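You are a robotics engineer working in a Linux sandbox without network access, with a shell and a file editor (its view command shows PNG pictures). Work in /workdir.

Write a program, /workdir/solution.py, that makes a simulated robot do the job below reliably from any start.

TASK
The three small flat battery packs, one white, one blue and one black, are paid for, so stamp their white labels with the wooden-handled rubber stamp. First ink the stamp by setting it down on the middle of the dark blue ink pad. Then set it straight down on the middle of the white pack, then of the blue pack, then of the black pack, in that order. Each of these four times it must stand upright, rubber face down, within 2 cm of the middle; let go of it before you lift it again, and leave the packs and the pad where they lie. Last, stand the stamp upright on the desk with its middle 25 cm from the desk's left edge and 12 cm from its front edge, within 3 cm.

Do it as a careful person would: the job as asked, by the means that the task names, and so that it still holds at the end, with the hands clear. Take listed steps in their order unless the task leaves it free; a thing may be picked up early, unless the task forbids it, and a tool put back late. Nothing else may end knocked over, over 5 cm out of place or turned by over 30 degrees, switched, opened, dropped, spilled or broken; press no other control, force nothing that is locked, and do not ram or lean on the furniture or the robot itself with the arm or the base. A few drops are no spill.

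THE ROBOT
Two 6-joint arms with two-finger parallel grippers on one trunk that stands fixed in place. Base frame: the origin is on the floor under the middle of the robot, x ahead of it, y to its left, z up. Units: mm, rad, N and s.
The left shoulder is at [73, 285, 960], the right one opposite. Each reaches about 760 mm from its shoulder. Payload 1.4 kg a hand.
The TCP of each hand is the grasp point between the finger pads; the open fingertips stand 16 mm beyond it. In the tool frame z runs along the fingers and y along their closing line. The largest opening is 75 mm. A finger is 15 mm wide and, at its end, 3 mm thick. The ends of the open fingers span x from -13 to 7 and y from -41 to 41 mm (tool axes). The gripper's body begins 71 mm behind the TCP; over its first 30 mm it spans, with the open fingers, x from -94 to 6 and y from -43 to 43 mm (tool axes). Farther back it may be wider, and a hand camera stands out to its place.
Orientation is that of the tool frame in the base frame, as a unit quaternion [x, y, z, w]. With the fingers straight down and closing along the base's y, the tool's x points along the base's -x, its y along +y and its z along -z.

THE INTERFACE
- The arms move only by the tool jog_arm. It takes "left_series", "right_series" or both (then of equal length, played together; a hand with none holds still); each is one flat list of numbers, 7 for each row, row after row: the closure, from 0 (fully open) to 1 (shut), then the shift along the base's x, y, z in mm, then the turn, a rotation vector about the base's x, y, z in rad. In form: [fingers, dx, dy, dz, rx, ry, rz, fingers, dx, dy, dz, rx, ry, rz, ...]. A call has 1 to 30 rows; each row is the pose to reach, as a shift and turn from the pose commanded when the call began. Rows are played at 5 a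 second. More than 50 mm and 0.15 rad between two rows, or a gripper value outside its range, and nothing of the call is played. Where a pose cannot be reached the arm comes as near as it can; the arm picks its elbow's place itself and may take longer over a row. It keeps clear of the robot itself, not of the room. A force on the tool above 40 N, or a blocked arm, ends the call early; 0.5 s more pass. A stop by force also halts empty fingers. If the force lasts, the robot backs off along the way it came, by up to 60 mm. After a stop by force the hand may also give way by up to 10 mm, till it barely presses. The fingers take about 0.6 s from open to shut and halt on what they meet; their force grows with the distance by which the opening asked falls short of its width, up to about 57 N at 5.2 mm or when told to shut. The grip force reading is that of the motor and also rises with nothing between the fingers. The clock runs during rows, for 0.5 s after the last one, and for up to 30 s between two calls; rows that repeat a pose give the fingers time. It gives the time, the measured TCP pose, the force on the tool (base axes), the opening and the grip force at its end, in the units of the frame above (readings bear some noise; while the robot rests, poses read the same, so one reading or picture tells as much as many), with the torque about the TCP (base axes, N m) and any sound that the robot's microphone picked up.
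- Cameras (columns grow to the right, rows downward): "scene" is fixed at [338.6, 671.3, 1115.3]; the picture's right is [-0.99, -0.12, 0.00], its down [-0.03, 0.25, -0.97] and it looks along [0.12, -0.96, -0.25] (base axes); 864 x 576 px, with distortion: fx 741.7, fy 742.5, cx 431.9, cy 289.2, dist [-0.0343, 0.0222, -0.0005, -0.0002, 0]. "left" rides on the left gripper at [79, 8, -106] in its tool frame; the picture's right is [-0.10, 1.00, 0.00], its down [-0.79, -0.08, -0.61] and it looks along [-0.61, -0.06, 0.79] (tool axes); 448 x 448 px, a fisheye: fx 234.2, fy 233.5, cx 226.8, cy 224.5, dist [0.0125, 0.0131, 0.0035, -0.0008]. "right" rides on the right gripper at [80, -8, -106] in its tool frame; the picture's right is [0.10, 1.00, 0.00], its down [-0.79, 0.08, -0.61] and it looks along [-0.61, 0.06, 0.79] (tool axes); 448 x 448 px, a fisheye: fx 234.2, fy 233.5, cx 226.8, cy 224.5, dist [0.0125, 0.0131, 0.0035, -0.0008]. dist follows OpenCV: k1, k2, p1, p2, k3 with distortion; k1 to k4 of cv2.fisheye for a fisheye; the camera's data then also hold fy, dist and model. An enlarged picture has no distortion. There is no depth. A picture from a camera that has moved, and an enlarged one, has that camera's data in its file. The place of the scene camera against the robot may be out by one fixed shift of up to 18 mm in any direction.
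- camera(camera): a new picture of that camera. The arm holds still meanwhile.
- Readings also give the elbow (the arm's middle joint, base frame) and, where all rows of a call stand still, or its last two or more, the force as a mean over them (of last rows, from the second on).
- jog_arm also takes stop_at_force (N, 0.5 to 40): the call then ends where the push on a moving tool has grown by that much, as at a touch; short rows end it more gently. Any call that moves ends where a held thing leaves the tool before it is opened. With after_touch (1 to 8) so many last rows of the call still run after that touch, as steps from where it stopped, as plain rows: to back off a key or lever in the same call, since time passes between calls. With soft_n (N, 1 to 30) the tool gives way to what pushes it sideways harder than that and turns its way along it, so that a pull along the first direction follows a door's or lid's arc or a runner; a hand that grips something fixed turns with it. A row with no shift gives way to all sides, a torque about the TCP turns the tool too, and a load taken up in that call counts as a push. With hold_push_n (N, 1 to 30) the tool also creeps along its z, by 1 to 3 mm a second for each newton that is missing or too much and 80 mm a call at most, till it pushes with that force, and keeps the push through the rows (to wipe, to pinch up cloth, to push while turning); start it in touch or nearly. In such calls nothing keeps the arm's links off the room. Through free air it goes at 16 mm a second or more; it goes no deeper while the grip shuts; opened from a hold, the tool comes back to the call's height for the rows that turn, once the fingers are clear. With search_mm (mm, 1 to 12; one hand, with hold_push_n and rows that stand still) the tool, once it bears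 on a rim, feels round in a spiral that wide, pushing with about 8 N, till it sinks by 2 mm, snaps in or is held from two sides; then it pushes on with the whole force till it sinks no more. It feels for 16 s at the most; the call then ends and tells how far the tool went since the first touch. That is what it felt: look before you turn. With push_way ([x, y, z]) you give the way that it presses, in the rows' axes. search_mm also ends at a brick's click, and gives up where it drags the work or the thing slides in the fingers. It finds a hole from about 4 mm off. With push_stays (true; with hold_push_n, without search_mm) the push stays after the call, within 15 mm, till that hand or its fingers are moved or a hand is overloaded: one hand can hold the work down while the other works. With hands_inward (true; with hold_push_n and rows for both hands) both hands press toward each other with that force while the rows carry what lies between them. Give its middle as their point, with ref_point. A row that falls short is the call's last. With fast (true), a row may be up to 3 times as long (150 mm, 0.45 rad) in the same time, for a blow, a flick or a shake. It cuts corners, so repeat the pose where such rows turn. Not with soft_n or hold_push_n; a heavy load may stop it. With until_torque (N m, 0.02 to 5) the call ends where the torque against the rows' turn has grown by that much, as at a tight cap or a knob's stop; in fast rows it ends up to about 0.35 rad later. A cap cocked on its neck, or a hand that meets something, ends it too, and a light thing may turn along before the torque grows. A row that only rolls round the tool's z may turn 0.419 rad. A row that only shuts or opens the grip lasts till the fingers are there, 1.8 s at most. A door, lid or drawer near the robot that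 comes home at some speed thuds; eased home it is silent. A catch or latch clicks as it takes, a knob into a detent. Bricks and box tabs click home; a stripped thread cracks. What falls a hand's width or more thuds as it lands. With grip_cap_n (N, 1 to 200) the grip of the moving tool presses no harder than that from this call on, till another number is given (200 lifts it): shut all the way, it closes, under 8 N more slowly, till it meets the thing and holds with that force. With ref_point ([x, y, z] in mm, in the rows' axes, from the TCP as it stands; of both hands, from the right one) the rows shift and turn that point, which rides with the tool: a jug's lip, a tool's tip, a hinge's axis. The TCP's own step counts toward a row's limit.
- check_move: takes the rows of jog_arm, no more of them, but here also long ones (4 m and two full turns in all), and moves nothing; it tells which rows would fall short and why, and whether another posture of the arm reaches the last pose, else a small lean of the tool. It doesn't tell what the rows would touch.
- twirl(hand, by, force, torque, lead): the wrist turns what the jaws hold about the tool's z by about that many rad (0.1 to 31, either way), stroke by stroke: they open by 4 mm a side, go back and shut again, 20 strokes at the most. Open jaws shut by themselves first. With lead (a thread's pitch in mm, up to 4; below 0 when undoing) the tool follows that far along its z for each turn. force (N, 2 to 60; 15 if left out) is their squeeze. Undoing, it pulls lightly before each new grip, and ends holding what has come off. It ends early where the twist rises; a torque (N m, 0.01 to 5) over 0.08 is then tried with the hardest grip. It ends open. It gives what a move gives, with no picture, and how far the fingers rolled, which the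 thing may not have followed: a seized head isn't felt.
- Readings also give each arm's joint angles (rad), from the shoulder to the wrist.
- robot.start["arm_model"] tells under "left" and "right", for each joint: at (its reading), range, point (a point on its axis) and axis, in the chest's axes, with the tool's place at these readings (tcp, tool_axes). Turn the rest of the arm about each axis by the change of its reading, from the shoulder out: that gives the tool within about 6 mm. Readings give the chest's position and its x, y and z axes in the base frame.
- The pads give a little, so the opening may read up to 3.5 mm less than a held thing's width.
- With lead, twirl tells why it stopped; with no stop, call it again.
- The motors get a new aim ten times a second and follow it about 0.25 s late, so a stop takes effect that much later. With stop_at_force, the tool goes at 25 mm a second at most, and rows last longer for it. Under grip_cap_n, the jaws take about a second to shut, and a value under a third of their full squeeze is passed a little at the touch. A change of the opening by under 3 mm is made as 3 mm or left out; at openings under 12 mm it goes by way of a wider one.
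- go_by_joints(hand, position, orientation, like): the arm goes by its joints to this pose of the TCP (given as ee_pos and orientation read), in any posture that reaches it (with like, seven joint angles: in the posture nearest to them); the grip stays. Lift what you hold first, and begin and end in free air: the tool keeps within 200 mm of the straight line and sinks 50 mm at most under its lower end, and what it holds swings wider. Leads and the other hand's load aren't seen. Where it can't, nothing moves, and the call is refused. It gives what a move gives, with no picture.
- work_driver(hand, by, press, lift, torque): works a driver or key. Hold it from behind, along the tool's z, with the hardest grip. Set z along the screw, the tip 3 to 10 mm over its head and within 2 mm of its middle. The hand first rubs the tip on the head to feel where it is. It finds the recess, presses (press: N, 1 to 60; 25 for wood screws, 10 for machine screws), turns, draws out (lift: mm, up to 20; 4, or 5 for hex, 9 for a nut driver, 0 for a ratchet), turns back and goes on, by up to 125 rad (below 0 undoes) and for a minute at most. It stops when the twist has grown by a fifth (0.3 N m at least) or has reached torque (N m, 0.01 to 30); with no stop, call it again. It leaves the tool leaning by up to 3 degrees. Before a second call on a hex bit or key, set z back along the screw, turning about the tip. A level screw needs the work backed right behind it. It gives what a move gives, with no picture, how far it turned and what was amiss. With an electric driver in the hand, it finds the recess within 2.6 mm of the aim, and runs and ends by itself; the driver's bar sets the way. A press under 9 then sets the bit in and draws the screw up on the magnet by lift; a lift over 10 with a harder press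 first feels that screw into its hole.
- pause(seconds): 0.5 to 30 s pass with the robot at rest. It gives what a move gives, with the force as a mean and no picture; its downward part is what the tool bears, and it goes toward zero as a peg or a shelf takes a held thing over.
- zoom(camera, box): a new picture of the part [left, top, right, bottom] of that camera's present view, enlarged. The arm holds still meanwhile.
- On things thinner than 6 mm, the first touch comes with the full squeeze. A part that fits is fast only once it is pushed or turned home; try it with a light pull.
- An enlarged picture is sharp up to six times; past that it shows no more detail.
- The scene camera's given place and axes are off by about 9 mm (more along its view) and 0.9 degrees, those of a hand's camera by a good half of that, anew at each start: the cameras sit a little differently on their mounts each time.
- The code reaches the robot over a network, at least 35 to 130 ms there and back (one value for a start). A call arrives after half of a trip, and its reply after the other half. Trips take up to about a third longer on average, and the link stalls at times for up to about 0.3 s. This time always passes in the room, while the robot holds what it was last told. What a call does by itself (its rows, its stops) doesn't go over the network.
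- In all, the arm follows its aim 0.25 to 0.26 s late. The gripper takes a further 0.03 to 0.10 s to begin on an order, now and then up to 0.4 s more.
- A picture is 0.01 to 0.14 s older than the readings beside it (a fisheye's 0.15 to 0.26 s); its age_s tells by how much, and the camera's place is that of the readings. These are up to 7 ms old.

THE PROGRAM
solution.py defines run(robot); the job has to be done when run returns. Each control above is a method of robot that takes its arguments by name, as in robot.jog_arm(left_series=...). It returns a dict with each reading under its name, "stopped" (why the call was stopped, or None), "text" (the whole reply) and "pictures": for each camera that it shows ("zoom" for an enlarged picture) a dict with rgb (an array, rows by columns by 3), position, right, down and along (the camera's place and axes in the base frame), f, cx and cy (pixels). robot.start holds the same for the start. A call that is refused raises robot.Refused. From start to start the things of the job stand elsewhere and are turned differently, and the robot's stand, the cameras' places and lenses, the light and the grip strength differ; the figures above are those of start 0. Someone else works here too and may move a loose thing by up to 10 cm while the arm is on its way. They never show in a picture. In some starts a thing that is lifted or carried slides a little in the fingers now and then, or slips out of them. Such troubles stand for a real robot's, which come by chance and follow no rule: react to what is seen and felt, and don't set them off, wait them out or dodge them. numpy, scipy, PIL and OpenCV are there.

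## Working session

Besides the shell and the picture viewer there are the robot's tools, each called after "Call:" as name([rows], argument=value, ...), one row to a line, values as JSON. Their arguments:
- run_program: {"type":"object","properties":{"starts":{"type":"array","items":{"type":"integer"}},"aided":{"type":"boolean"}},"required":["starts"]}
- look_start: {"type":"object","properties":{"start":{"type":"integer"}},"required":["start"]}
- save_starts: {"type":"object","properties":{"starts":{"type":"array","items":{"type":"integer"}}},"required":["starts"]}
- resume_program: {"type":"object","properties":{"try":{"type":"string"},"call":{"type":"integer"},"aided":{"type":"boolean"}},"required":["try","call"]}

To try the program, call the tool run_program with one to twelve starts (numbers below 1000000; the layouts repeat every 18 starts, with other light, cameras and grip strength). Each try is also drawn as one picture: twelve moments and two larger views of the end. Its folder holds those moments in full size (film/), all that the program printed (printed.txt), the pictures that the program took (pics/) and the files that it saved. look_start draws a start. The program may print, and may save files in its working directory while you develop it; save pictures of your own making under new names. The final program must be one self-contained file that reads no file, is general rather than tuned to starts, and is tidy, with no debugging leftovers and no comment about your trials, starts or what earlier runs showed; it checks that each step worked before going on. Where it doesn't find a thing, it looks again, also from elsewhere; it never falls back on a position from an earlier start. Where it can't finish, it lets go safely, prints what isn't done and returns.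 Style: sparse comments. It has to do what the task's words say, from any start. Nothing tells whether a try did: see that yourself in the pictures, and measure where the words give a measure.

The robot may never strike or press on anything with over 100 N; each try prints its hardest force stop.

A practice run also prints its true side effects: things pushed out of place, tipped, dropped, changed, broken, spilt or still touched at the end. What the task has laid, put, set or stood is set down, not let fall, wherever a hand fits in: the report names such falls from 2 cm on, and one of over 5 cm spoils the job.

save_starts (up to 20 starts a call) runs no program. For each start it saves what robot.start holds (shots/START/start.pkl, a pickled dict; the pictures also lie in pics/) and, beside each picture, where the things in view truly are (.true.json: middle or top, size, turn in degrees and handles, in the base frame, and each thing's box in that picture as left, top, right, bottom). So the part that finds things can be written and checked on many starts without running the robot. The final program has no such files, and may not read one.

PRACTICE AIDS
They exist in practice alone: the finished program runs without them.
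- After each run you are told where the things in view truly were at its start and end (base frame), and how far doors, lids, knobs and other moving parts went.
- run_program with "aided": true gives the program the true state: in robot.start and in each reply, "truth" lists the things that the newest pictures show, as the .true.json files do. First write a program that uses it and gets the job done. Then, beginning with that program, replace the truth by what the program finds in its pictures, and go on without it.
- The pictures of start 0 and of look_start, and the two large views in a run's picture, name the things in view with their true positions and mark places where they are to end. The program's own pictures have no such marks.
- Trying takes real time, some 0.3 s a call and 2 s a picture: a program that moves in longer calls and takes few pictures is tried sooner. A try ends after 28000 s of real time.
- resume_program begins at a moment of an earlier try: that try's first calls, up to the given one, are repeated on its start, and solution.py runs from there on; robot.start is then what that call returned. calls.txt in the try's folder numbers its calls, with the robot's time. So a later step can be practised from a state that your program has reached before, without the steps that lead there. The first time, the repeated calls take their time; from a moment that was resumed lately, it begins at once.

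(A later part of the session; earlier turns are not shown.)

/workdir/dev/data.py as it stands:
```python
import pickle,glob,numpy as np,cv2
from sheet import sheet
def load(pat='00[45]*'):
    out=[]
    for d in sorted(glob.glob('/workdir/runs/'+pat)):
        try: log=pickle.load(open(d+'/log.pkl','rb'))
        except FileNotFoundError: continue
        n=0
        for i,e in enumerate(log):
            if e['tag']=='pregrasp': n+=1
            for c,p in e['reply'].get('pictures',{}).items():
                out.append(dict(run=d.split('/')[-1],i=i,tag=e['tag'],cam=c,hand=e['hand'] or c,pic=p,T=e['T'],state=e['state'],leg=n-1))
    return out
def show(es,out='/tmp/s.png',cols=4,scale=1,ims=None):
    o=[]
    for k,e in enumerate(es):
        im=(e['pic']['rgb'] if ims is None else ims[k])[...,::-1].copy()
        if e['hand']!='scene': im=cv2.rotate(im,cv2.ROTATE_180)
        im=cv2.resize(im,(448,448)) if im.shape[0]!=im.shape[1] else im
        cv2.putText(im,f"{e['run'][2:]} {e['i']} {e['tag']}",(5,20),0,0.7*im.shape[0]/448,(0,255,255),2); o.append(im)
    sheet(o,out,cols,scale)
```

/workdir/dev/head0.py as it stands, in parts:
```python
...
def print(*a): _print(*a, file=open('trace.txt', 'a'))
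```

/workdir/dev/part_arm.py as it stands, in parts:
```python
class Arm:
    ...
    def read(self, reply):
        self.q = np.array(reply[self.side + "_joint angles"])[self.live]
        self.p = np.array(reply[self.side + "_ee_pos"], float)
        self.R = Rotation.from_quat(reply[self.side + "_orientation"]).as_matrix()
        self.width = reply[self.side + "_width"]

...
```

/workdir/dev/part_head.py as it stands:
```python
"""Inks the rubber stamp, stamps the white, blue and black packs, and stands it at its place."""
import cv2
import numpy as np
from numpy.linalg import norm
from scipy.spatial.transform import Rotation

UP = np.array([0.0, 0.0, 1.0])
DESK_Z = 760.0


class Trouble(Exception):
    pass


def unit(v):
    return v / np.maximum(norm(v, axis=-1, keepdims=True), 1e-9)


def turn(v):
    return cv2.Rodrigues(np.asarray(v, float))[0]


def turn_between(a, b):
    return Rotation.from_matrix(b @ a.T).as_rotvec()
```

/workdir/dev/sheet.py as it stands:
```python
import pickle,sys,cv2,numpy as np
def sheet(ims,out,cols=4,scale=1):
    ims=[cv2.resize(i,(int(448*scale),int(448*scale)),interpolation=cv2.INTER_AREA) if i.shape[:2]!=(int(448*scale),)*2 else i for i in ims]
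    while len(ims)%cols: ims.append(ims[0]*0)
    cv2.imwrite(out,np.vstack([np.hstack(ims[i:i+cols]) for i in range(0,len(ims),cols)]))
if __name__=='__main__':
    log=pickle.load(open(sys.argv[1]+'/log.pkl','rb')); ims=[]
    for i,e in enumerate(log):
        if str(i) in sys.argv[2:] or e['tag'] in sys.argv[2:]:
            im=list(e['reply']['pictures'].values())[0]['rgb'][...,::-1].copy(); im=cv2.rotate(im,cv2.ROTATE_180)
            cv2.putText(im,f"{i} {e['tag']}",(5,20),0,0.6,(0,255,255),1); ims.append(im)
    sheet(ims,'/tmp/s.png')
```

View /tmp/s.png

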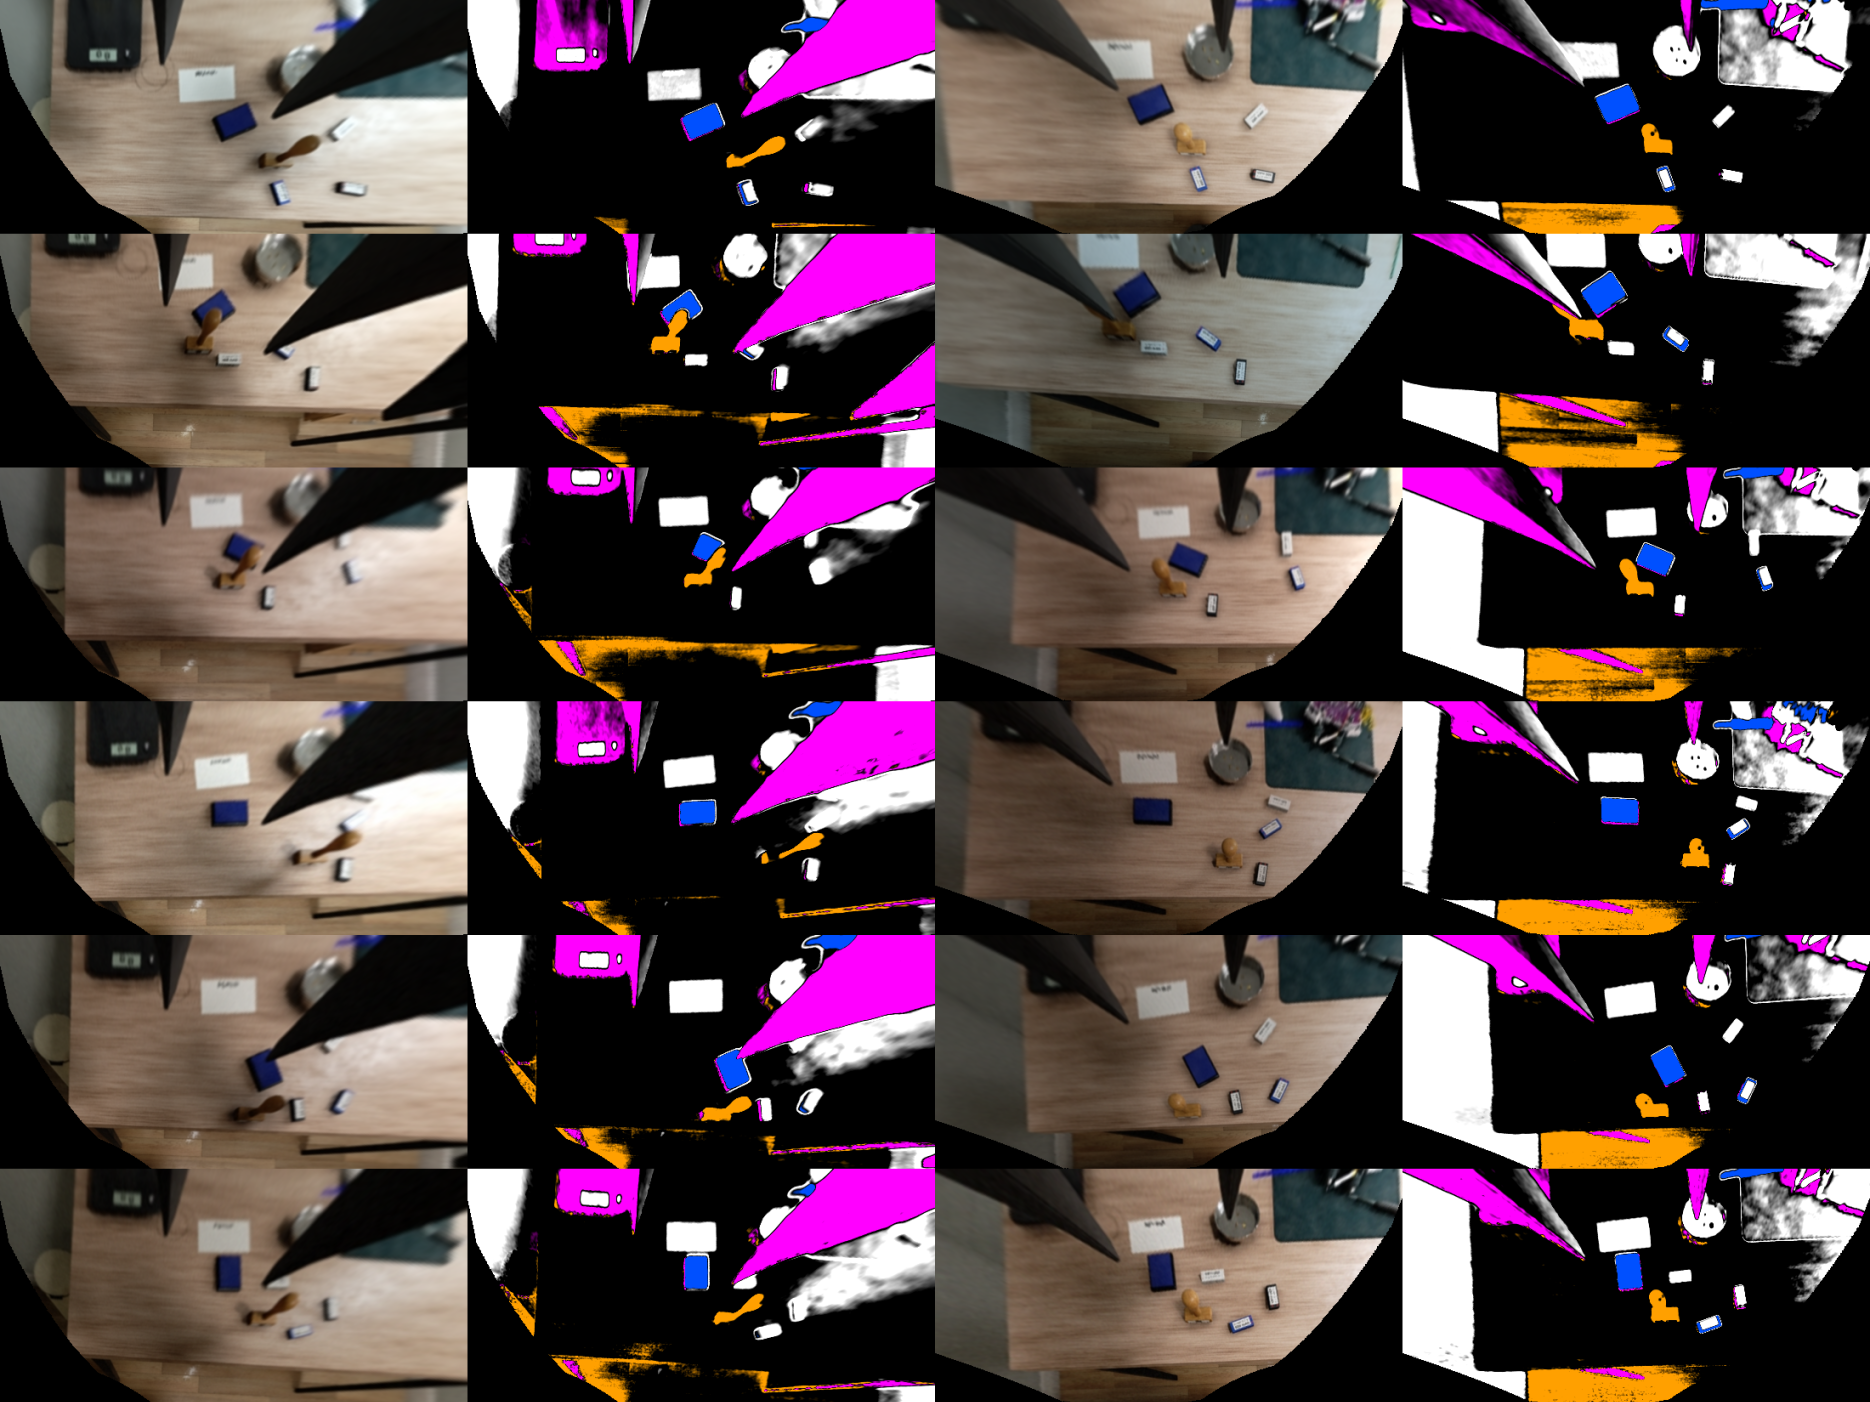

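```bash
cd /workdir/dev; cat > part_vis.py <<'E'


# Colours of the parts of things; each has a map of evidence in a picture.
WOOD, WHITE, BLUE, BLACK, PALE, GREY, PAPER, RUBBER = range(1, 9)


def slab(length, width, low, high, bevel=0.0):
    corners = np.array([[1, 1, 1], [1, -1, 1], [-1, -1, 1], [-1, 1, 1]], float)
    half = np.array([length, width, high - low]) / 2
    cuts = [half - bevel * (1 - axis) for axis in np.eye(3)]
    return np.vstack([np.vstack([corners, -corners]) * cut for cut in cuts]) + UP * (low + high) / 2


def lathe(*profile):
    around = np.linspace(0, 2 * np.pi, 20, endpoint=False)
    return np.array([[r * np.cos(t), r * np.sin(t), z] for z, r in profile for t in around])


class Shape:
    """Convex parts (colour, points, and for a sticker its normal), painted in order."""

    def __init__(self, cue, *parts):
        self.cue, self.colours = cue, [part[0] for part in parts]
        self.normals = np.array([part[2] if len(part) > 2 else [0, 0, 0] for part in parts], float)
        self.points = np.vstack([part[1] for part in parts])
        self.ends = np.cumsum([0] + [len(part[1]) for part in parts])
        self.width, self.height = np.ptp(self.points[:, 1]), self.points[:, 2].max()
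        self.radius = norm(self.points - UP * self.height / 2, axis=1).max()

    def middle(self, pose):
        return pose[0] + pose[1][:, 2] * self.height / 2


def pack(colour):
    label = slab(53, 23, 9.5, 9.5) if colour == PALE else slab(40.5, 19, 10.3, 10.3)
    return Shape(WHITE, (colour, slab(54, 24, 0, 9.8, 0.5)), (WHITE, label))


def finger_pair(width):
    finger = np.array([[-12.7, 1.3, 17.5], [1.6, 1.3, 17.5], [1.6, 1, 17.5],
                       [-49, 1.3, -43.5], [19.8, 1.3, -43.5], [1.4, 26.4, -43.5]]) + [0, width / 2, 0]
    return Shape(GREY, (GREY, finger), (GREY, finger * [1, -1, 1]))


STAMP = Shape(WOOD, (RUBBER, slab(58, 26.5, 0, 4)), (WOOD, slab(62, 32, 4, 16, 1.5)),
              (PAPER, slab(50, 0, 6, 15) + [0, 16, 0], [0, 1, 0]),
              (PAPER, slab(50, 0, 6, 15) - [0, 16, 0], [0, -1, 0]),
              (WOOD, lathe((16, 9), (35.5, 7))), (WOOD, lathe((35.5, 7), (41, 9))),
              (WOOD, lathe((41, 9), (54, 14.3), (62, 16), (69, 15), (75, 8.5), (78, 1))))
KNOB_HEIGHT = 61.0
SHAPES = {"stamp": STAMP,
          "ink pad": Shape(BLUE, (BLACK, slab(85, 60, 0, 9, 1)), (BLUE, slab(76, 51, 9, 11))),
          "white pack": pack(PALE), "blue pack": pack(BLUE), "black pack": pack(BLACK)}


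class View:
    def __init__(self, picture, shift=0.0):
        self.at = np.array(picture["position"]) + shift
        self.axes = np.column_stack([picture[key] for key in ("right", "down", "along")])
        self.focal = np.array([picture["f"], picture.get("fy", picture["f"])])
        self.centre = np.array([picture["cx"], picture["cy"]]) - 0.5
        self.fisheye = picture.get("dist")
        self.rgb = cv2.GaussianBlur(np.float32(picture["rgb"]), (0, 0), 0.6)
        if self.fisheye is not None:
            v, u = np.indices(self.rgb.shape[:2])
            self.rgb[np.hypot(u - self.centre[0], v - self.centre[1]) > 240] = np.nan

    def project(self, points):
        x = (points - self.at) @ self.axes
        r = np.maximum(norm(x[..., :2], axis=-1, keepdims=True), 1e-9)
        angle = np.minimum(np.arctan2(r, x[..., 2:]), 1.5)
        if self.fisheye is None:
            spread = np.tan(angle)
        else:
            spread = angle * np.polyval([*self.fisheye[::-1], 1], angle ** 2)
        return self.centre + self.focal * x[..., :2] * spread / r

    def sample(self, points):
        rgb = cv2.remap(self.rgb, np.float32(self.project(points)), None, cv2.INTER_CUBIC,
                        borderValue=(np.nan,) * 3)
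        return np.maximum(rgb, 0)


def level_grid(centre, reach, pitch, yaw=0.0):
    span = np.arange(-reach, reach + 1, pitch)
    x, y = np.meshgrid(span, span, indexing="ij")
    return centre + np.dstack([x, y, 0 * x]) @ turn(UP * yaw).T


def tones_of(rgb):
    r, g, b = np.moveaxis(np.log(rgb + 6), -1, 0)
    return np.stack([r - g, g - b, np.log(rgb.mean(-1) + 6)], -1)


def desk_tone(tones):
    red, yellow, light = known = tones[np.isfinite(tones[..., 0])].T
    likely = (red > 0.04) & (yellow > 0.04) & (yellow < 0.36) & (light > 3.8)
    return np.median(known[:, likely], axis=1) if likely.sum() > 20 else np.array([0.15, 0.17, 4.9])


def evidence(rgb):
    """For each colour a map from -1 (surely not) to 1, judged against the desk's own tone."""
    tones = tones_of(rgb)
    red, yellow, light = np.moveaxis(tones - desk_tone(tones), -1, 0)
    paleness = -red - yellow - 0.25 * np.clip(light, -0.3, 0.3)
    wood = np.minimum((yellow - 0.16) / 0.1, (red + 0.03) / 0.05)
    blue = (-0.25 - tones[..., 1]) / 0.15
    white = np.minimum((paleness - 0.14) / 0.06, -blue)
    pale = np.minimum(np.minimum((paleness - 0.07) / 0.08, -blue), 0.5)
    black = np.minimum((-light - 1.3) / 0.3, -np.maximum(blue, wood))
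    grey = np.maximum(black, np.minimum((-light - 0.4) / 0.3, white))
    maps = np.clip([0 * red, wood, white, blue, black, pale, grey, np.minimum(-wood, 0.3), 0 * red], -1, 1)
    maps[[WOOD, BLUE, WHITE, PALE]] = np.maximum(maps[[WOOD, BLUE, WHITE, PALE]], -np.clip((light + 2) / 0.7, 0, 1))
    maps[[WHITE, PALE]] = np.minimum(maps[[WHITE, PALE]], np.clip((light + 1) / 0.4, -0.2, 1))
    return np.float32(np.nan_to_num(maps))


def disk(radius):
    return cv2.getStructuringElement(cv2.MORPH_ELLIPSE, (2 * round(radius) + 1,) * 2)


class Patch:
    """A part of a view as a camera aimed right at it would show it, at `scale` pixels a mm."""

    def __init__(self, view, centre, half, scale, cover=()):
        self.at, self.scale, self.size = view.at, scale, int(2 * half * scale)
        along = unit(centre - view.at)
        right = unit(np.cross(view.axes[:, 1], along))
        self.axes = np.column_stack([right, np.cross(along, right), along])
        self.focal = scale * norm(centre - view.at)
        v, u = (np.indices((self.size,) * 2) - self.size / 2) / self.focal
        self.rgb = rgb = view.sample(self.at + np.dstack([u, v, np.ones_like(u)]) @ self.axes.T)
        self.seen = np.isfinite(rgb[..., 0])
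        for shape, pose in cover:
            self.seen &= cv2.dilate(self.draw(shape, pose), disk(1.3 * scale)) == 0
        self.maps = evidence(rgb) * self.seen
        lettered = cv2.erode(cv2.morphologyEx(self.maps[PALE], cv2.MORPH_CLOSE, disk(scale)), disk(scale)) > 0.2
        level = cv2.GaussianBlur(np.nan_to_num(rgb.mean(2), nan=100), (0, 0), 4 * scale) + 20
        self.edges = []
        for axis in (0, 1):
            step = np.diff(rgb, axis=axis, append=np.nan)
            grey = step.mean(2, keepdims=True)
            edge = np.sqrt(norm(grey + 3 * (step - grey), axis=2) * scale / level)
            edge = np.where(lettered, np.minimum(edge, 0.25), edge)
            self.edges.append(np.float32(np.nan_to_num(edge - 0.2) * self.seen))

    def draw(self, shape, pose):
        p, R = pose
        x = (shape.points @ R.T + (p - self.at)) @ self.axes
        uv = np.int32(16 * (self.size / 2 + self.focal * x[:, :2] / np.maximum(x[:, 2:], 10)))
        shown = shape.normals @ R.T @ (self.at - p) >= 16 * shape.normals.any(1)
        image = np.zeros((self.size,) * 2, np.uint8)
        for k in np.flatnonzero(shown):
            outline = cv2.convexHull(uv[shape.ends[k]:shape.ends[k + 1]])
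            cv2.fillConvexPoly(image, outline, shape.colours[k], shift=4)
        return image

    def score(self, shape, pose, sharp=0.0):
        image = self.draw(shape, pose).ravel()
        inside = np.flatnonzero(image)
        total = self.maps.reshape(len(self.maps), -1)[image[inside], inside].sum() / self.scale ** 2
        for edge, step in zip(self.edges, (self.size, 1)) if sharp else ():
            total += sharp * edge.ravel()[:-step][image[step:] != image[:-step]].sum() / self.scale
        return total

    def terms(self, shape, pose):
        image = self.draw(shape, pose)
        halo = (cv2.dilate(image, disk(7 * self.scale)) > 0) & (cv2.dilate(image, disk(2 * self.scale)) == 0)
        mean = lambda values: values.sum() / (len(values) + 10 * self.scale ** 2)
        out = {c: mean(self.maps[c][(image == c) & self.seen]) for c in dict.fromkeys(shape.colours) if c < PAPER}
        out['halo'] = mean(np.maximum(self.maps[shape.cue], 0)[halo & self.seen])
        out['dark'] = mean(np.maximum(self.maps[[BLUE, BLACK]].max(0), 0)[halo & self.seen])
        out['seen'] = self.seen[image > 0].mean() if image.any() else 0
        return out

    def likeness(self, shape, pose):
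        t = self.terms(shape, pose)
        return np.mean([v for c, v in t.items() if not isinstance(c, str)]) - t['halo']


def climb(score, spread, rounds, count=36):
    """Maximises a score near zero by the cross-entropy method."""
    random = np.random.default_rng(0)
    mean, cov = np.zeros(len(spread)), np.diag(np.square(spread, dtype=float))
    for _ in range(rounds):
        steps = random.multivariate_normal(0 * mean, cov, count // 2)
        steps = np.vstack([steps, -steps])
        best = steps[np.argsort([-score(mean + step) for step in steps])[:count // 4]]
        mean, cov = mean + best.mean(0), 0.4 * cov + 0.6 * best.T @ best / len(best)
    return mean


# Stages of a fit: margin, scale, weight of edges, spread of the search, rounds.
ROUGH = (22, 1.0, 0, (6, 6, 6, 0.03, 0.03, 0.15), 8)
FINE = ((10, 1.5, 4, (2, 2, 5, 0.04, 0.04, 0.05), 12), (8, 2.5, 8, (0.7, 0.7, 3, 0.03, 0.03, 0.02), 14))


def fit(view, shape, guess, stages, cover=()):
    """The pose near the guess that explains the view best, and how well it does."""
    pose = guess
    for margin, scale, sharp, spread, rounds in stages:
        middle, axes = shape.middle(pose), pose[1]
        patch = Patch(view, middle, shape.radius + margin, scale, cover)

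        def moved(x):
            R = turn(x[3:]) @ axes
            return middle + patch.axes @ x[:3] - R[:, 2] * shape.height / 2, R

        def score(x):
            p, R = moved(x)
            rise, tilt = p[2] - guess[0][2], norm(R[:, 2] - guess[1][:, 2])
            return patch.score(shape, (p, R), sharp) - 6 * ((rise / 30) ** 2 + (rise / 15) ** 4 + (tilt / 0.08) ** 2)

        pose = moved(climb(score, spread, rounds))
    fit.patch = patch
    return pose, patch.likeness(shape, pose)


def spots(view, shape, centre, reach, allowed):
    """Places on the desk where a blob of the shape's colour and size shows, the likeliest first."""
    grid, blur = level_grid(centre, reach, 2.0), shape.width / 8
    layers = [np.maximum(evidence(view.sample(grid + UP * z))[shape.cue], 0) for z in np.arange(8, shape.height, 28)]
    blob = np.min([cv2.GaussianBlur(layer, (0, 0), blur) for layer in layers], 0)
    blob -= cv2.GaussianBlur(layers[0], (0, 0), 4 * blur)
    peaks = (blob == cv2.dilate(blob, disk(10))) & (blob > 0.1) & allowed(grid)
    return grid[peaks][np.argsort(-blob[peaks])]


def orient(view, shape, p, cover):
    """A rough pose for a thing that stands near p with any heading."""
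    for _ in range(2):
        patch = Patch(view, p + UP * shape.height / 2, shape.radius + 5, 1.0, cover)
        poses = [(p, turn(UP * yaw)) for yaw in np.arange(0, np.pi, 0.2)]
        pose, likeness = fit(view, shape, max(poses, key=lambda pose: patch.score(shape, pose)), [ROUGH], cover)
        p = pose[0]
    return (p, turn(UP * np.arctan2(pose[1][1, 0], pose[1][0, 0]))), likeness


def desk_corner(view, guess, reach, length):
    """The desk's front left corner within reach of the guess, its axes, and how plain both edges are."""
    pitch, best = 2.0, (0.0, guess, np.eye(3))
    count = int(length / pitch)
    for yaw in np.arange(-0.16, 0.161, 0.01):
        grid = level_grid(guess, reach + length, pitch, yaw)
        tones = tones_of(cv2.blur(view.sample(grid), (2, 2))) * [4, 4, 1]
        edges = []
        for axis, inward, size, anchor in ((0, 1, (count, 1), (count - 1, 0)), (1, -1, (1, count), (0, 0))):
            step = np.roll(tones, -inward, axis) - np.roll(tones, inward, axis)
            edge = np.tanh(norm(step, axis=2) / 0.6) * (step[..., 2] > -0.05)
            total, seen = (cv2.blur(x, size, anchor=anchor) for x in (np.nan_to_num(edge), 1.0 * np.isfinite(edge)))
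            edges.append(total / np.maximum(seen, 0.5))
        plain = np.sqrt(np.abs(edges[0] * edges[1])) * (np.abs(grid - guess).max(2) < reach)
        if plain.max() > best[0]:
            best = plain.max(), grid.reshape(-1, 3)[plain.argmax()], turn(UP * yaw)
    return best
E
cat > v2.py <<'E'
exec(open('/workdir/dev/part_head.py').read()+open('/workdir/dev/part_vis.py').read())
from data import *
cv2.setNumThreads(1)
NAMES={'stamp':'rubber stamp','ink pad':'open ink pad','white pack':'white cell pack','blue pack':'blue cell pack','black pack':'black cell pack'}
TARGETS=['ink pad','white pack','blue pack','black pack']
def truth(e,n):
    t=e['T'][NAMES[n]]; c=np.array(t['centre']); 
    z=c[2]-39 if n=='stamp' else 760.
    return np.r_[c[:2],z], turn([0,0,np.radians(t['yaw'])])
def corner_of(e):
    d=e['T']['repair desk']['centre']; return np.array([d[0]-390,d[1]+800,760.])
def tool(e):
    h=e['hand']; return np.array(e['state'][h+'_ee_pos']),Rotation.from_quat(e['state'][h+'_orientation']).as_matrix()
PAL=np.array([[0,0,0],[255,160,0],[255,255,255],[0,80,255],[255,0,255],[0,0,0],[0,0,0],[0,0,0],[0,0,0]],np.uint8)
def overlay(patch,items,size=448):
    im=np.uint8(np.clip(np.nan_to_num(patch.rgb),0,255)); ev=np.uint8(np.clip(np.tensordot(np.maximum(patch.maps,0),PAL[:len(patch.maps)].astype(float),(0,0)),0,255))
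    im=cv2.resize(im,(size,size),interpolation=cv2.INTER_CUBIC); ev=cv2.resize(ev,(size,size),interpolation=cv2.INTER_NEAREST)
    for sh,pose in items:
        d=cv2.resize(patch.draw(sh,pose),(size,size),interpolation=cv2.INTER_NEAREST_EXACT); edge=(cv2.dilate(d,np.ones((2,2)))!=cv2.erode(d,np.ones((2,2))))
        im[edge]=(0,255,0); ev[edge]=(255,0,0)
    return im,ev
def pmap(f,n):
    from multiprocessing import Pool
    with Pool(2) as pl: return pl.map(f,range(n))
E
cat > t19.py <<'E'
from v2 import *
import time
D=load('0[01][450]*')
ES=[e for e in D if e['tag'] in('corner_high','corner_low') or (e['tag']=='survey' and e['hand']=='left')]
def one(k):
    e=ES[k]; c=corner_of(e); t=time.time()
    q,p,R=desk_corner(View(e['pic']),*((c+[15,-20,0],60,80) if e['tag']=='corner_low' else (np.array([400,400,760.]),160,160)))
    return f"{e['tag'][-4:]} {q:.2f} {np.round(p-c)[:2]} {R[1,0]:.2f} {time.time()-t:.1f}s"
o=pmap(one,len(ES))
for k in range(0,len(o),3): print(ES[k]['run'],' | '.join(o[k:k+3]))
E
python t19.py
```

```text
004_start1 high 0.00 [50.  0.] 0.00 1.0s | _low 0.00 [ 15. -20.] 0.00 0.2s | rvey 0.00 [50.  0.] 0.00 1.1s
004_start15 high 0.00 [-50. -50.] 0.00 1.3s | _low 0.00 [ 15. -20.] 0.00 0.2s | rvey 0.00 [-50. -50.] 0.00 0.8s
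004_start16 high 0.00 [-50.  50.] 0.00 0.8s | _low 0.00 [ 15. -20.] 0.00 0.2s | rvey 0.00 [-50.  50.] 0.00 0.8s
005_start0 high 0.00 [ 0. 50.] 0.00 1.0s | _low 0.00 [ 15. -20.] 0.00 0.2s | rvey 0.00 [ 0. 50.] 0.00 0.8s
005_start10 high 0.00 [ 0. 50.] 0.00 0.8s | _low 0.00 [ 15. -20.] 0.00 0.2s | rvey 0.00 [ 0. 50.] 0.00 0.8s
005_start11 high 0.00 [ 0. 50.] 0.00 0.8s | _low 0.00 [ 15. -20.] 0.00 0.2s | rvey 0.00 [ 0. 50.] 0.00 0.8s
005_start12 high 0.00 [ 0. 50.] 0.00 0.8s | _low 0.00 [ 15. -20.] 0.00 0.2s | rvey 0.00 [ 0. 50.] 0.00 0.8s
005_start2 high 0.00 [50.  0.] 0.00 0.8s | _low 0.00 [ 15. -20.] 0.00 0.2s | rvey 0.00 [50.  0.] 0.00 0.9s
005_start3 high 0.00 [ 50. -50.] 0.00 1.2s | _low 0.00 [ 15. -20.] 0.00 0.3s | rvey 0.00 [ 50. -50.] 0.00 0.9s
005_start4 high 0.00 [  0. -50.] 0.00 0.8s | _low 0.00 [ 15. -20.] 0.00 0.2s | rvey 0.00 [  0. -50.] 0.00 0.8s
005_start5 high 0.00 [  0. -50.] 0.00 0.9s | _low 0.00 [ 15. -20.] 0.00 0.2s | rvey 0.00 [  0. -50.] 0.00 0.9s
005_start6 high 0.00 [50.  0.] 0.00 0.8s | _low 0.00 [ 15. -20.] 0.00 0.2s | rvey 0.00 [50.  0.] 0.00 0.8s
005_start7 high 0.00 [0. 0.] 0.00 0.8s | _low 0.00 [ 15. -20.] 0.00 0.2s | rvey 0.00 [0. 0.] 0.00 0.8s
005_start8 high 0.00 [-50.   0.] 0.00 1.0s | _low 0.00 [ 15. -20.] 0.00 0.2s | rvey 0.00 [-50.   0.] 0.00 0.9s
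005_start9 high 0.00 [50.  0.] 0.00 0.9s | _low 0.00 [ 15. -20.] 0.00 0.2s | rvey 0.00 [50.  0.] 0.00 0.9s
010_start200 high 0.00 [50.  0.] 0.00 0.8s | _low 0.00 [ 15. -20.] 0.00 0.2s | rvey 0.00 [50.  0.] 0.00 0.8s
010_start201 high 0.00 [ 50. -50.] 0.00 0.9s | _low 0.00 [ 15. -20.] 0.00 0.2s | rvey 0.00 [ 50. -50.] 0.00 0.8s
010_start202 high 0.00 [  0. -50.] 0.00 1.0s | _low 0.00 [ 15. -20.] 0.00 0.2s | rvey 0.00 [  0. -50.] 0.00 0.9s
010_start203 high 0.00 [  0. -50.] 0.00 0.9s | _low 0.00 [ 15. -20.] 0.00 0.3s | rvey 0.00 [  0. -50.] 0.00 1.2s
010_start204 high 0.00 [50.  0.] 0.00 0.8s | _low 0.00 [ 15. -20.] 0.00 0.2s | rvey 0.00 [50.  0.] 0.00 1.0s
010_start205 high 0.00 [0. 0.] 0.00 0.9s | _low 0.00 [ 15. -20.] 0.00 0.2s | rvey 0.00 [0. 0.] 0.00 1.4s
010_start206 high 0.00 [-50.   0.] 0.00 1.0s | _low 0.00 [ 15. -20.] 0.00 0.3s | rvey 0.00 [-50.   0.] 0.00 0.9s
010_start207 high 0.00 [50.  0.] 0.00 1.1s | _low 0.00 [ 15. -20.] 0.00 0.2s | rvey 0.00 [50.  0.] 0.00 0.9s
```

```bash
cd /workdir/dev; sed -i 's/tones_of(cv2.blur(view.sample(grid), (2, 2)))/tones_of(cv2.GaussianBlur(view.sample(grid), (3, 3), 0))/' part_vis.py; python t19.py
```

```text
004_start1 high 0.86 [-0. -1.] -0.02 0.9s | _low 0.93 [-1.  2.] 0.00 0.2s | rvey 0.28 [210. -12.] -0.01 0.8s
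004_start15 high 0.76 [3. 1.] -0.02 0.8s | _low 0.91 [-3.  2.] 0.00 0.2s | rvey 0.32 [-150. -190.] 0.06 1.2s
004_start16 high 0.77 [-6. 12.] -0.01 1.4s | _low 0.90 [-5.  6.] 0.01 0.2s | rvey 0.68 [-2.  4.] 0.00 1.4s
005_start0 high 0.97 [ 4. -6.] 0.03 1.5s | _low 0.92 [7. 2.] 0.02 0.2s | rvey 0.72 [-17. -20.] 0.01 0.8s
005_start10 high 0.98 [4. 4.] -0.04 0.8s | _low 0.97 [0. 1.] -0.05 0.2s | rvey 0.77 [13. -1.] -0.05 1.0s
005_start11 high 0.97 [-2.  4.] -0.05 1.5s | _low 0.97 [-6.  1.] -0.05 0.3s | rvey 0.77 [20.  1.] -0.05 1.4s
005_start12 high 0.98 [8. 2.] 0.04 0.9s | _low 0.94 [4. 8.] 0.04 0.2s | rvey 0.76 [  0. -26.] 0.00 1.1s
005_start2 high 0.94 [-10.   8.] -0.04 1.6s | _low 0.97 [-7. -4.] -0.02 0.1s | rvey 0.35 [210.  12.] 0.01 0.9s
005_start3 high 0.90 [8. 4.] 0.00 0.8s | _low 0.97 [ 1. 10.] -0.01 0.2s | rvey 0.38 [208. -16.] 0.06 0.8s
005_start4 high 0.97 [-2.  4.] 0.04 1.6s | _low 0.96 [2. 5.] 0.05 0.4s | rvey 0.34 [137. -10.] 0.03 1.0s
005_start5 high 0.95 [-3. -4.] -0.07 0.9s | _low 0.97 [-2. -5.] -0.06 0.3s | rvey 0.33 [ 10. -81.] -0.05 0.9s
005_start6 high 0.95 [-0. -2.] -0.04 1.4s | _low 0.96 [-1. -4.] -0.03 0.5s | rvey 0.37 [209. -16.] -0.05 2.1s
005_start7 high 0.98 [4. 8.] -0.04 0.9s | _low 0.98 [-2.  3.] -0.03 0.2s | rvey 0.48 [22.  3.] -0.04 0.8s
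005_start8 high 0.87 [ -4. -12.] 0.00 0.8s | _low 0.89 [ 1. -6.] 0.02 0.2s | rvey 0.62 [-12.  -8.] -0.04 0.8s
005_start9 high 0.95 [23.  7.] 0.10 2.0s | _low 0.97 [ 9. 20.] 0.09 0.3s | rvey 0.41 [209. -19.] 0.11 2.6s
010_start200 high 0.90 [-2.  0.] -0.04 1.9s | _low 0.96 [ -3. -10.] -0.01 0.4s | rvey 0.32 [209.   6.] -0.06 1.5s
010_start201 high 0.89 [3. 6.] -0.01 0.8s | _low 0.98 [-4. 10.] -0.02 0.2s | rvey 0.25 [210. -24.] 0.15 1.1s
010_start202 high 0.87 [-5. -4.] 0.02 0.8s | _low 0.91 [-1. -4.] 0.02 0.1s | rvey 0.25 [157.   4.] 0.01 0.8s
010_start203 high 0.91 [-19.  10.] -0.08 2.3s | _low 0.96 [-14.  -2.] -0.07 0.7s | rvey 0.20 [158.  20.] 0.00 1.7s
010_start204 high 0.95 [ 4. -3.] -0.06 1.1s | _low 0.97 [ 3. -4.] -0.03 0.1s | rvey 0.41 [207. -13.] -0.08 0.8s
010_start205 high 0.95 [0. 4.] -0.04 0.8s | _low 0.97 [-4. -1.] -0.03 0.2s | rvey 0.35 [21. 11.] -0.06 0.8s
010_start206 high 0.80 [-8. -8.] 0.00 0.8s | _low 0.87 [-3.  0.] -0.01 0.2s | rvey 0.52 [ -4. -10.] -0.04 0.8s
010_start207 high 0.94 [19.  5.] 0.10 0.8s | _low 0.96 [ 7. 17.] 0.10 0.1s | rvey 0.38 [206. -18.] 0.13 0.8s
```

```bash
cd /workdir/dev; cat > t20.py <<'E'
from v2 import *
import time
D=load('0[01][450]*')
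ES=[e for e in D if e['tag']=='survey' and e['hand']=='right']
def one(k):
    e=ES[k]; c=corner_of(e); v=View(e['pic']); cover=[(finger_pair(75),tool(e))]; out=[]
    allowed=lambda g:(g[...,0]>c[0])&(g[...,1]<c[1])&(np.minimum(norm(g[...,:2]-[60,300],axis=-1),norm(g[...,:2]-[60,-300],axis=-1))<750)
    for n,sh in SHAPES.items():
        t=time.time(); S=spots(v,sh,np.array([550,-165,760.]),400,allowed); rows=[]
        for r,p in enumerate(S[:8]):
            pose,l=orient(v,sh,p,cover); who=[m for m in SHAPES if norm((truth(e,m)[0]-pose[0])[:2])<45]
            who=min(who,key=lambda m:norm(truth(e,m)[0]-pose[0])) if who else '-'
            rows.append((l,r,who,np.round(pose[0]-truth(e,n)[0])))
        rows.sort(key=lambda r:-r[0]); good=[(i,r) for i,r in enumerate(rows) if r[2]==n]; bad=[r for r in rows if r[2]!=n]
        out.append((f"#{good[0][0]} b{good[0][1][1]} {good[0][1][0]:.2f}" if good else 'MISS')+(f" ({bad[0][2][:3]} {bad[0][0]:.2f})" if bad else ''))
    return ' | '.join(out)+f' {time.time()-t:.1f}s'
for e,o in zip(ES,pmap(one,len(ES))): print(e['run'],o)
E
python t20.py
```

```text
004_start1 #0 b0 0.86 (- 0.13) | #0 b0 0.22 (sta -0.81) | #0 b2 0.36 (- 0.21) | #0 b1 0.61 (- 0.00) | #3 b0 -0.20 (- 0.00) 0.6s
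004_start15 #0 b0 0.76 | #0 b0 0.24 (- -0.71) | #0 b3 0.71 (bla 0.38) | #0 b1 0.72 (bla 0.06) | #0 b0 0.25 (- 0.20) 0.6s
004_start16 #0 b0 0.83 | #0 b0 0.15 (- -0.79) | #1 b2 0.43 (bla 0.45) | #0 b1 0.45 (bla 0.07) | #0 b0 0.21 (- 0.20) 0.5s
005_start0 #0 b0 0.84 | #0 b0 0.35 (- 0.05) | #1 b2 0.21 (bla 0.24) | #0 b1 0.58 (bla 0.08) | #0 b0 0.29 (- 0.00) 0.6s
005_start10 #0 b0 0.83 | #0 b0 0.23 (- -0.75) | #0 b3 0.64 (bla 0.36) | #0 b1 0.71 (bla 0.08) | #0 b0 0.39 (- 0.29) 0.5s
005_start11 #0 b0 0.88 | #0 b0 0.28 (blu -0.75) | #0 b2 0.67 (bla 0.29) | #0 b1 0.75 (bla 0.18) | #0 b0 0.39 (- 0.00) 0.5s
005_start12 #0 b0 0.90 | #0 b0 0.28 (- -0.85) | #0 b1 0.47 (bla 0.22) | #0 b2 0.62 (bla 0.10) | #0 b0 0.30 (- 0.20) 0.9s
005_start2 #0 b0 0.92 | #0 b0 0.32 (- 0.14) | #0 b1 0.41 (- 0.39) | #0 b3 0.71 (bla 0.03) | #0 b0 0.26 (blu -0.02) 0.6s
005_start3 #0 b0 0.92 | #0 b0 0.31 (- -0.05) | #0 b2 0.54 (- 0.41) | #0 b3 0.69 (- 0.35) | #0 b0 0.38 (- 0.28) 0.5s
005_start4 #0 b0 0.90 | #0 b0 0.31 (blu -0.75) | #0 b2 0.55 (- 0.27) | #0 b1 0.70 (bla 0.11) | #1 b0 0.32 (- 0.51) 0.5s
005_start5 #0 b0 0.88 | #0 b0 0.23 (blu -0.77) | #0 b1 0.56 (- 0.47) | #0 b2 0.59 (bla 0.04) | #1 b0 0.27 (- 0.51) 0.5s
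005_start6 #0 b0 0.90 | #0 b0 0.25 (- 0.12) | #0 b1 0.62 (bla 0.23) | #0 b2 0.69 (whi -0.01) | #0 b0 0.20 (whi -0.01) 0.8s
005_start7 #0 b0 0.90 | #0 b0 0.20 (blu -0.80) | #0 b3 0.66 (- 0.31) | #0 b1 0.62 (bla 0.03) | #0 b0 0.23 (blu 0.00) 0.5s
005_start8 #0 b0 0.82 | #0 b0 0.28 (- 0.06) | #0 b1 0.53 (- 0.37) | #0 b2 0.49 (bla 0.14) | #0 b0 0.41 (- 0.00) 0.5s
005_start9 #0 b0 0.90 | #0 b0 0.08 (- -0.78) | #0 b1 0.61 (- 0.49) | #0 b3 0.45 (bla 0.03) | #1 b0 0.11 (- 0.14) 0.5s
010_start200 #0 b0 0.91 | #0 b0 0.23 (- 0.08) | #1 b2 0.31 (bla 0.33) | #0 b3 0.71 (- 0.00) | #0 b0 0.15 (- 0.00) 0.5s
010_start201 #0 b0 0.90 | #0 b0 0.21 (- -0.18) | #0 b1 0.53 (- 0.52) | #0 b3 0.55 (- 0.37) | #1 b0 0.17 (- 0.35) 0.5s
010_start202 #0 b0 0.88 | #0 b0 0.15 (blu -0.78) | #0 b1 0.51 (- 0.35) | #0 b2 0.63 (bla 0.03) | #0 b0 0.19 (- 0.11) 0.5s
010_start203 #0 b0 0.90 | #0 b0 0.23 (- -0.71) | #0 b2 0.56 (bla 0.30) | #0 b1 0.69 (bla 0.05) | #1 b0 0.28 (- 0.47) 0.6s
010_start204 #0 b0 0.89 | #0 b0 0.30 (- 0.06) | #0 b1 0.65 (- 0.49) | #0 b2 0.72 (- 0.15) | MISS (- 0.34) 0.6s
010_start205 #0 b0 0.88 | #0 b0 0.19 (- -0.81) | #0 b2 0.67 (- 0.42) | #0 b1 0.55 (bla 0.02) | #0 b0 0.20 (blu 0.01) 0.7s
010_start206 #0 b0 0.87 | #0 b0 0.21 (- -0.04) | #0 b1 0.54 (- 0.28) | #0 b2 0.41 (bla 0.08) | #0 b0 0.34 (- 0.02) 0.5s
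010_start207 #0 b0 0.91 | #0 b0 0.18 (- -0.69) | #0 b1 0.50 (bla 0.32) | #0 b3 0.63 (bla 0.04) | #0 b0 0.16 (whi 0.01) 0.6s
```

```bash
cd /workdir/dev; cat > t21.py <<'E'
from v2 import *
import time,pickle
D=load('0[01][450]*'); IDX={(e['run'],e['i']):e for e in D}
ES=[e for e in D if e['tag'] in('hover_zoom','after_zoom','low') and e['leg']<4]
def one(k):
    e=ES[k]; n=TARGETS[e['leg']]; z='zoom' in e['tag']
    v=View(e['pic']); s0=truth(e,'stamp'); t0=truth(e,n); f=View(IDX[e['run'],e['i']-1]['pic']) if z else v
    s,ls=fit(f,STAMP,s0,[ROUGH,*FINE]); ts=fit.patch.terms(STAMP,s)
    out=dict(s=s,ts=ts,s0=s0,t0=t0)
    for m in ([n] if n=='ink pad' else TARGETS[1:]):
        t,l=fit(v,SHAPES[m],(t0[0]+s[0]-s0[0],t0[1]),[ROUGH,*FINE],[(STAMP,s)])
        out[m]=t,fit.patch.terms(SHAPES[m],t)
    return out
if __name__=='__main__':
    pickle.dump(pmap(one,len(ES)),open('/tmp/o21.pkl','wb'))
E
cat > t22.py <<'E'
from t21 import *
O=pickle.load(open('/tmp/o21.pkl','rb'))
def stat(ts):
    return '  '.join(f"{k}:"+'/'.join(f'{x:.2f}' for x in np.percentile([t[k] for t in ts],[0,50,100])) for k in ts[0])
for tag in ('hover_zoom','low','after_zoom'):
    print(tag); sel=[(e,o) for e,o in zip(ES,O) if e['tag']==tag]
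    print('  stamp',stat([o['ts'] for e,o in sel]))
    for leg,n in enumerate(TARGETS):
        S=[o for e,o in sel if e['leg']==leg]
        err=np.array([((o[n][0][0]-o['s'][0])-(o['t0'][0]-o['s0'][0])) for o in S]); h=norm(err[:,:2],axis=1)
        print('  ',n,'err xy mean/max',np.round([h.mean(),h.max()],1),'z',np.round([err[:,2].mean(),err[:,2].std()],1))
        for m in ([n] if n=='ink pad' else TARGETS[1:]): print('     ','*' if m==n else ' ',m[:5],stat([o[m][1] for o in S]))
E
time python t21.py; python t22.py
```

```text
hover_zoom
  stamp 1:0.57/0.78/0.89  halo:0.00/0.01/0.04  dark:0.06/0.15/0.40  seen:1.00/1.00/1.00
   ink pad err xy mean/max [2.1 4.9] z [-1.6  0.8]
      * ink p 4:0.26/0.46/0.66  3:0.93/1.00/1.00  halo:0.00/0.00/0.00  dark:0.00/0.00/0.02  seen:0.79/0.85/0.97
   white pack err xy mean/max [2.1 4.7] z [0.3 1.1]
      * white 5:-0.40/0.40/0.49  2:0.69/0.87/0.94  halo:0.00/0.00/0.00  dark:0.00/0.00/0.10  seen:0.77/0.97/1.00
        blue  3:-0.99/-0.98/-0.79  2:0.74/0.87/0.95  halo:0.00/0.10/0.35  dark:0.00/0.00/0.05  seen:0.75/0.94/1.00
        black 4:-0.98/-0.95/-0.63  2:0.72/0.89/0.93  halo:0.00/0.10/0.38  dark:0.00/0.00/0.04  seen:0.73/0.94/1.00
   blue pack err xy mean/max [2.2 5.4] z [-0.5  0.8]
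        white 5:-0.87/-0.41/0.32  2:0.25/0.62/0.85  halo:0.00/0.03/0.11  dark:0.19/0.48/0.76  seen:0.34/0.76/1.00
      * blue  3:0.78/0.92/0.97  2:0.78/0.85/0.93  halo:0.00/0.00/0.00  dark:0.00/0.00/0.09  seen:0.78/0.93/1.00
        black 4:-0.99/-0.97/0.00  2:0.00/0.78/0.94  halo:0.00/0.00/0.37  dark:0.00/0.07/0.51  seen:0.00/0.93/1.00
   black pack err xy mean/max [2.3 5.8] z [-1.   1.4]
        white 5:-0.23/-0.17/0.02  2:0.45/0.71/0.83  halo:0.00/0.00/0.01  dark:0.00/0.16/0.49  seen:0.70/0.98/1.00
        blue  3:-0.65/-0.43/-0.29  2:0.67/0.88/0.93  halo:0.00/0.00/0.00  dark:0.00/0.00/0.07  seen:0.74/0.96/1.00
      * black 4:0.02/0.55/0.72  2:0.73/0.88/0.93  halo:0.00/0.00/0.00  dark:0.00/0.00/0.06  seen:0.74/0.96/1.00
low
  stamp 1:0.57/0.78/0.89  halo:0.00/0.01/0.06  dark:0.10/0.23/0.47  seen:1.00/1.00/1.00
   ink pad err xy mean/max [2.1 3.9] z [-1.7  1.1]
      * ink p 4:0.02/0.32/0.56  3:0.76/0.98/0.99  halo:0.00/0.00/0.01  dark:0.00/0.00/0.02  seen:0.61/0.69/0.84
   white pack err xy mean/max [ 6.  25.2] z [-0.9  4.2]
      * white 5:-0.01/0.36/0.49  2:0.05/0.50/0.70  halo:0.00/0.00/0.08  dark:0.00/0.00/0.11  seen:0.25/0.54/0.69
        blue  3:-0.62/-0.30/-0.07  2:0.00/0.00/0.00  halo:0.13/0.30/0.59  dark:0.00/0.06/0.46  seen:0.00/0.04/0.16
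        black 4:-0.38/0.41/0.66  2:0.00/0.00/0.00  halo:0.14/0.34/0.68  dark:0.00/0.01/0.10  seen:0.01/0.10/0.20
   blue pack err xy mean/max [1.6 3.4] z [-0.6  1.2]
        white 5:-0.31/-0.07/0.34  2:-0.66/-0.07/0.61  halo:0.00/0.01/0.18  dark:0.00/0.57/0.81  seen:0.09/0.19/0.86
      * blue  3:0.71/0.82/0.92  2:-0.17/0.13/0.65  halo:0.00/0.00/0.00  dark:0.00/0.00/0.13  seen:0.40/0.50/0.69
        black 4:-0.43/0.17/0.56  2:0.00/0.00/0.00  halo:0.01/0.07/0.37  dark:0.17/0.52/0.71  seen:0.05/0.10/0.21
   black pack err xy mean/max [2.5 7.1] z [-1.5  2. ]
        white 5:-0.28/-0.12/0.29  2:-0.43/0.02/0.72  halo:0.00/0.00/0.17  dark:0.00/0.45/0.64  seen:0.00/0.26/0.52
        blue  3:-0.53/-0.13/0.66  2:-0.61/0.00/0.82  halo:0.00/0.01/0.32  dark:0.00/0.27/0.64  seen:0.00/0.12/0.66
      * black 4:0.38/0.64/0.79  2:-0.16/0.37/0.75  halo:0.00/0.00/0.01  dark:0.00/0.00/0.09  seen:0.43/0.52/0.67
after_zoom
  stamp 1:0.69/0.87/0.92  halo:0.00/0.00/0.08  dark:0.00/0.11/0.36  seen:1.00/1.00/1.00
   ink pad err xy mean/max [1.9 6.8] z [-1.5  1.7]
      * ink p 4:0.28/0.52/0.63  3:0.81/0.99/0.99  halo:0.00/0.00/0.01  dark:0.00/0.00/0.05  seen:0.56/0.58/0.75
   white pack err xy mean/max [ 4.1 28.3] z [1.  1.7]
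      * white 5:-0.20/0.38/0.47  2:-0.45/0.82/0.94  halo:0.00/0.00/0.01  dark:0.00/0.00/0.12  seen:0.06/0.34/0.51
        blue  3:-0.66/-0.50/0.00  2:0.00/0.00/0.00  halo:0.00/0.31/0.61  dark:0.00/0.01/0.27  seen:0.00/0.01/0.04
        black 4:-0.69/-0.18/0.44  2:0.00/0.00/0.71  halo:0.00/0.27/0.52  dark:0.00/0.01/0.09  seen:0.00/0.01/0.78
   blue pack err xy mean/max [1.5 3.1] z [0.  1.4]
        white 5:-0.56/-0.14/0.48  2:-0.12/0.00/0.99  halo:0.00/0.01/0.53  dark:0.00/0.40/0.67  seen:0.01/0.11/0.86
      * blue  3:0.77/0.88/0.96  2:-0.03/0.62/0.82  halo:0.00/0.00/0.01  dark:0.00/0.01/0.13  seen:0.21/0.34/0.49
        black 4:-0.80/-0.36/0.62  2:-0.71/0.00/0.00  halo:0.00/0.03/0.35  dark:0.03/0.32/0.65  seen:0.00/0.03/0.18
   black pack err xy mean/max [3.3 9.7] z [1.6 2.8]
        white 5:-0.32/-0.18/0.00  2:0.00/0.45/0.85  halo:0.00/0.00/0.08  dark:0.13/0.35/0.66  seen:0.00/0.23/0.36
        blue  3:-0.58/-0.20/0.60  2:-0.07/0.00/0.90  halo:0.00/0.00/0.20  dark:0.00/0.06/0.49  seen:0.00/0.12/0.62
      * black 4:0.35/0.74/0.83  2:-0.01/0.66/0.88  halo:0.00/0.00/0.02  dark:0.00/0.01/0.05  seen:0.25/0.36/0.46
real	2m43.645s
user	4m17.561s
sys	0m1.880s
```

```bash
cd /workdir/dev; cat > t23.py <<'E'
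from t21 import *
O=pickle.load(open('/tmp/o21.pkl','rb'))
G={(e['run'],e['leg'],e['tag']):(e,o) for e,o in zip(ES,O)}
for leg,n in enumerate(TARGETS):
    rows=[];r2=[];r3=[]
    for (run,l,tag),(e,o) in G.items():
        if l!=leg or tag!='hover_zoom': continue
        v=View(e['pic']); rad=unit((o['s'][0]-v.at)*[1,1,0]); A=np.column_stack([rad,np.cross(UP,rad),UP]); h=SHAPES[n].height
        s,t=o['s'],o[n][0]; d=t[0]+t[1][:,2]*h-s[0]; true=o['t0'][0]+UP*h-o['s0'][0]
        fix=turn(np.cross(unit(s[1][:,2]+t[1][:,2]),UP))
        rows.append(np.r_[(d-true)@A,(fix@d-true)@A])
        for tg,r in (('low',r2),('after_zoom',r3)):
            e2,o2=G[run,l,tg]; r.append(((o2['s'][0]-o2['s0'][0])-(t[0]-o['t0'][0]))@A)
    for nm,r in (('hover',rows),('low stamp vs hover target',r2),('after',r3)):
        r=np.array(r); print(n,nm,'mean',np.round(r.mean(0),1),'std',np.round(r.std(0),1),'max',np.round(np.abs(r).max(0),1))
E
python t23.py
```

```text
ink pad hover mean [ 1.3  0.2 -1.6  0.9 -0.  -1.7] std [1.4 0.7 0.8 1.2 0.5 0.8] max [3.9 1.8 3.1 3.1 1.1 3.2]
ink pad low stamp vs hover target mean [-1.   0.6  2. ] std [1.7 2.  1. ] max [4.4 4.9 4.9]
ink pad after mean [0.3 1.4 1.6] std [1.3 1.7 1.3] max [3.5 3.8 4.5]
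white pack hover mean [-1.4  0.4  0.3 -1.9  0.3  0.3] std [1.2 1.1 1.1 1.3 1.  1.1] max [3.2 3.9 2.2 3.9 3.1 2.3]
white pack low stamp vs hover target mean [ 1.4  0.5 -0.2] std [1.5 2.  1.2] max [4.3 4.8 2.7]
white pack after mean [ 2.3  0.9 -1.2] std [1.4 1.2 1.5] max [4.3 2.8 3.2]
blue pack hover mean [-0.3  0.3 -0.5 -0.4  0.1 -0.6] std [1.7 0.8 0.8 1.2 0.7 0.8] max [4.2 1.6 2.6 3.2 1.1 2.7]
blue pack low stamp vs hover target mean [ 0.  -0.4  0.4] std [1.9 1.9 0.8] max [5.  4.8 2.1]
blue pack after mean [ 1.4  0.2 -0.5] std [1.2 1.2 1.4] max [3.6 2.7 2.8]
black pack hover mean [-0.2  0.5 -1.  -0.3  0.3 -1.1] std [1.9 1.1 1.4 1.6 1.  1.4] max [4.4 2.2 3.4 3.1 3.  3.6]
black pack low stamp vs hover target mean [-0.2 -0.9  1. ] std [2.1 1.8 1.4] max [4.2 4.1 3.6]
black pack after mean [ 1.  -0.4 -0.1] std [1.4 1.  2. ] max [3.3 2.  3.9]
```

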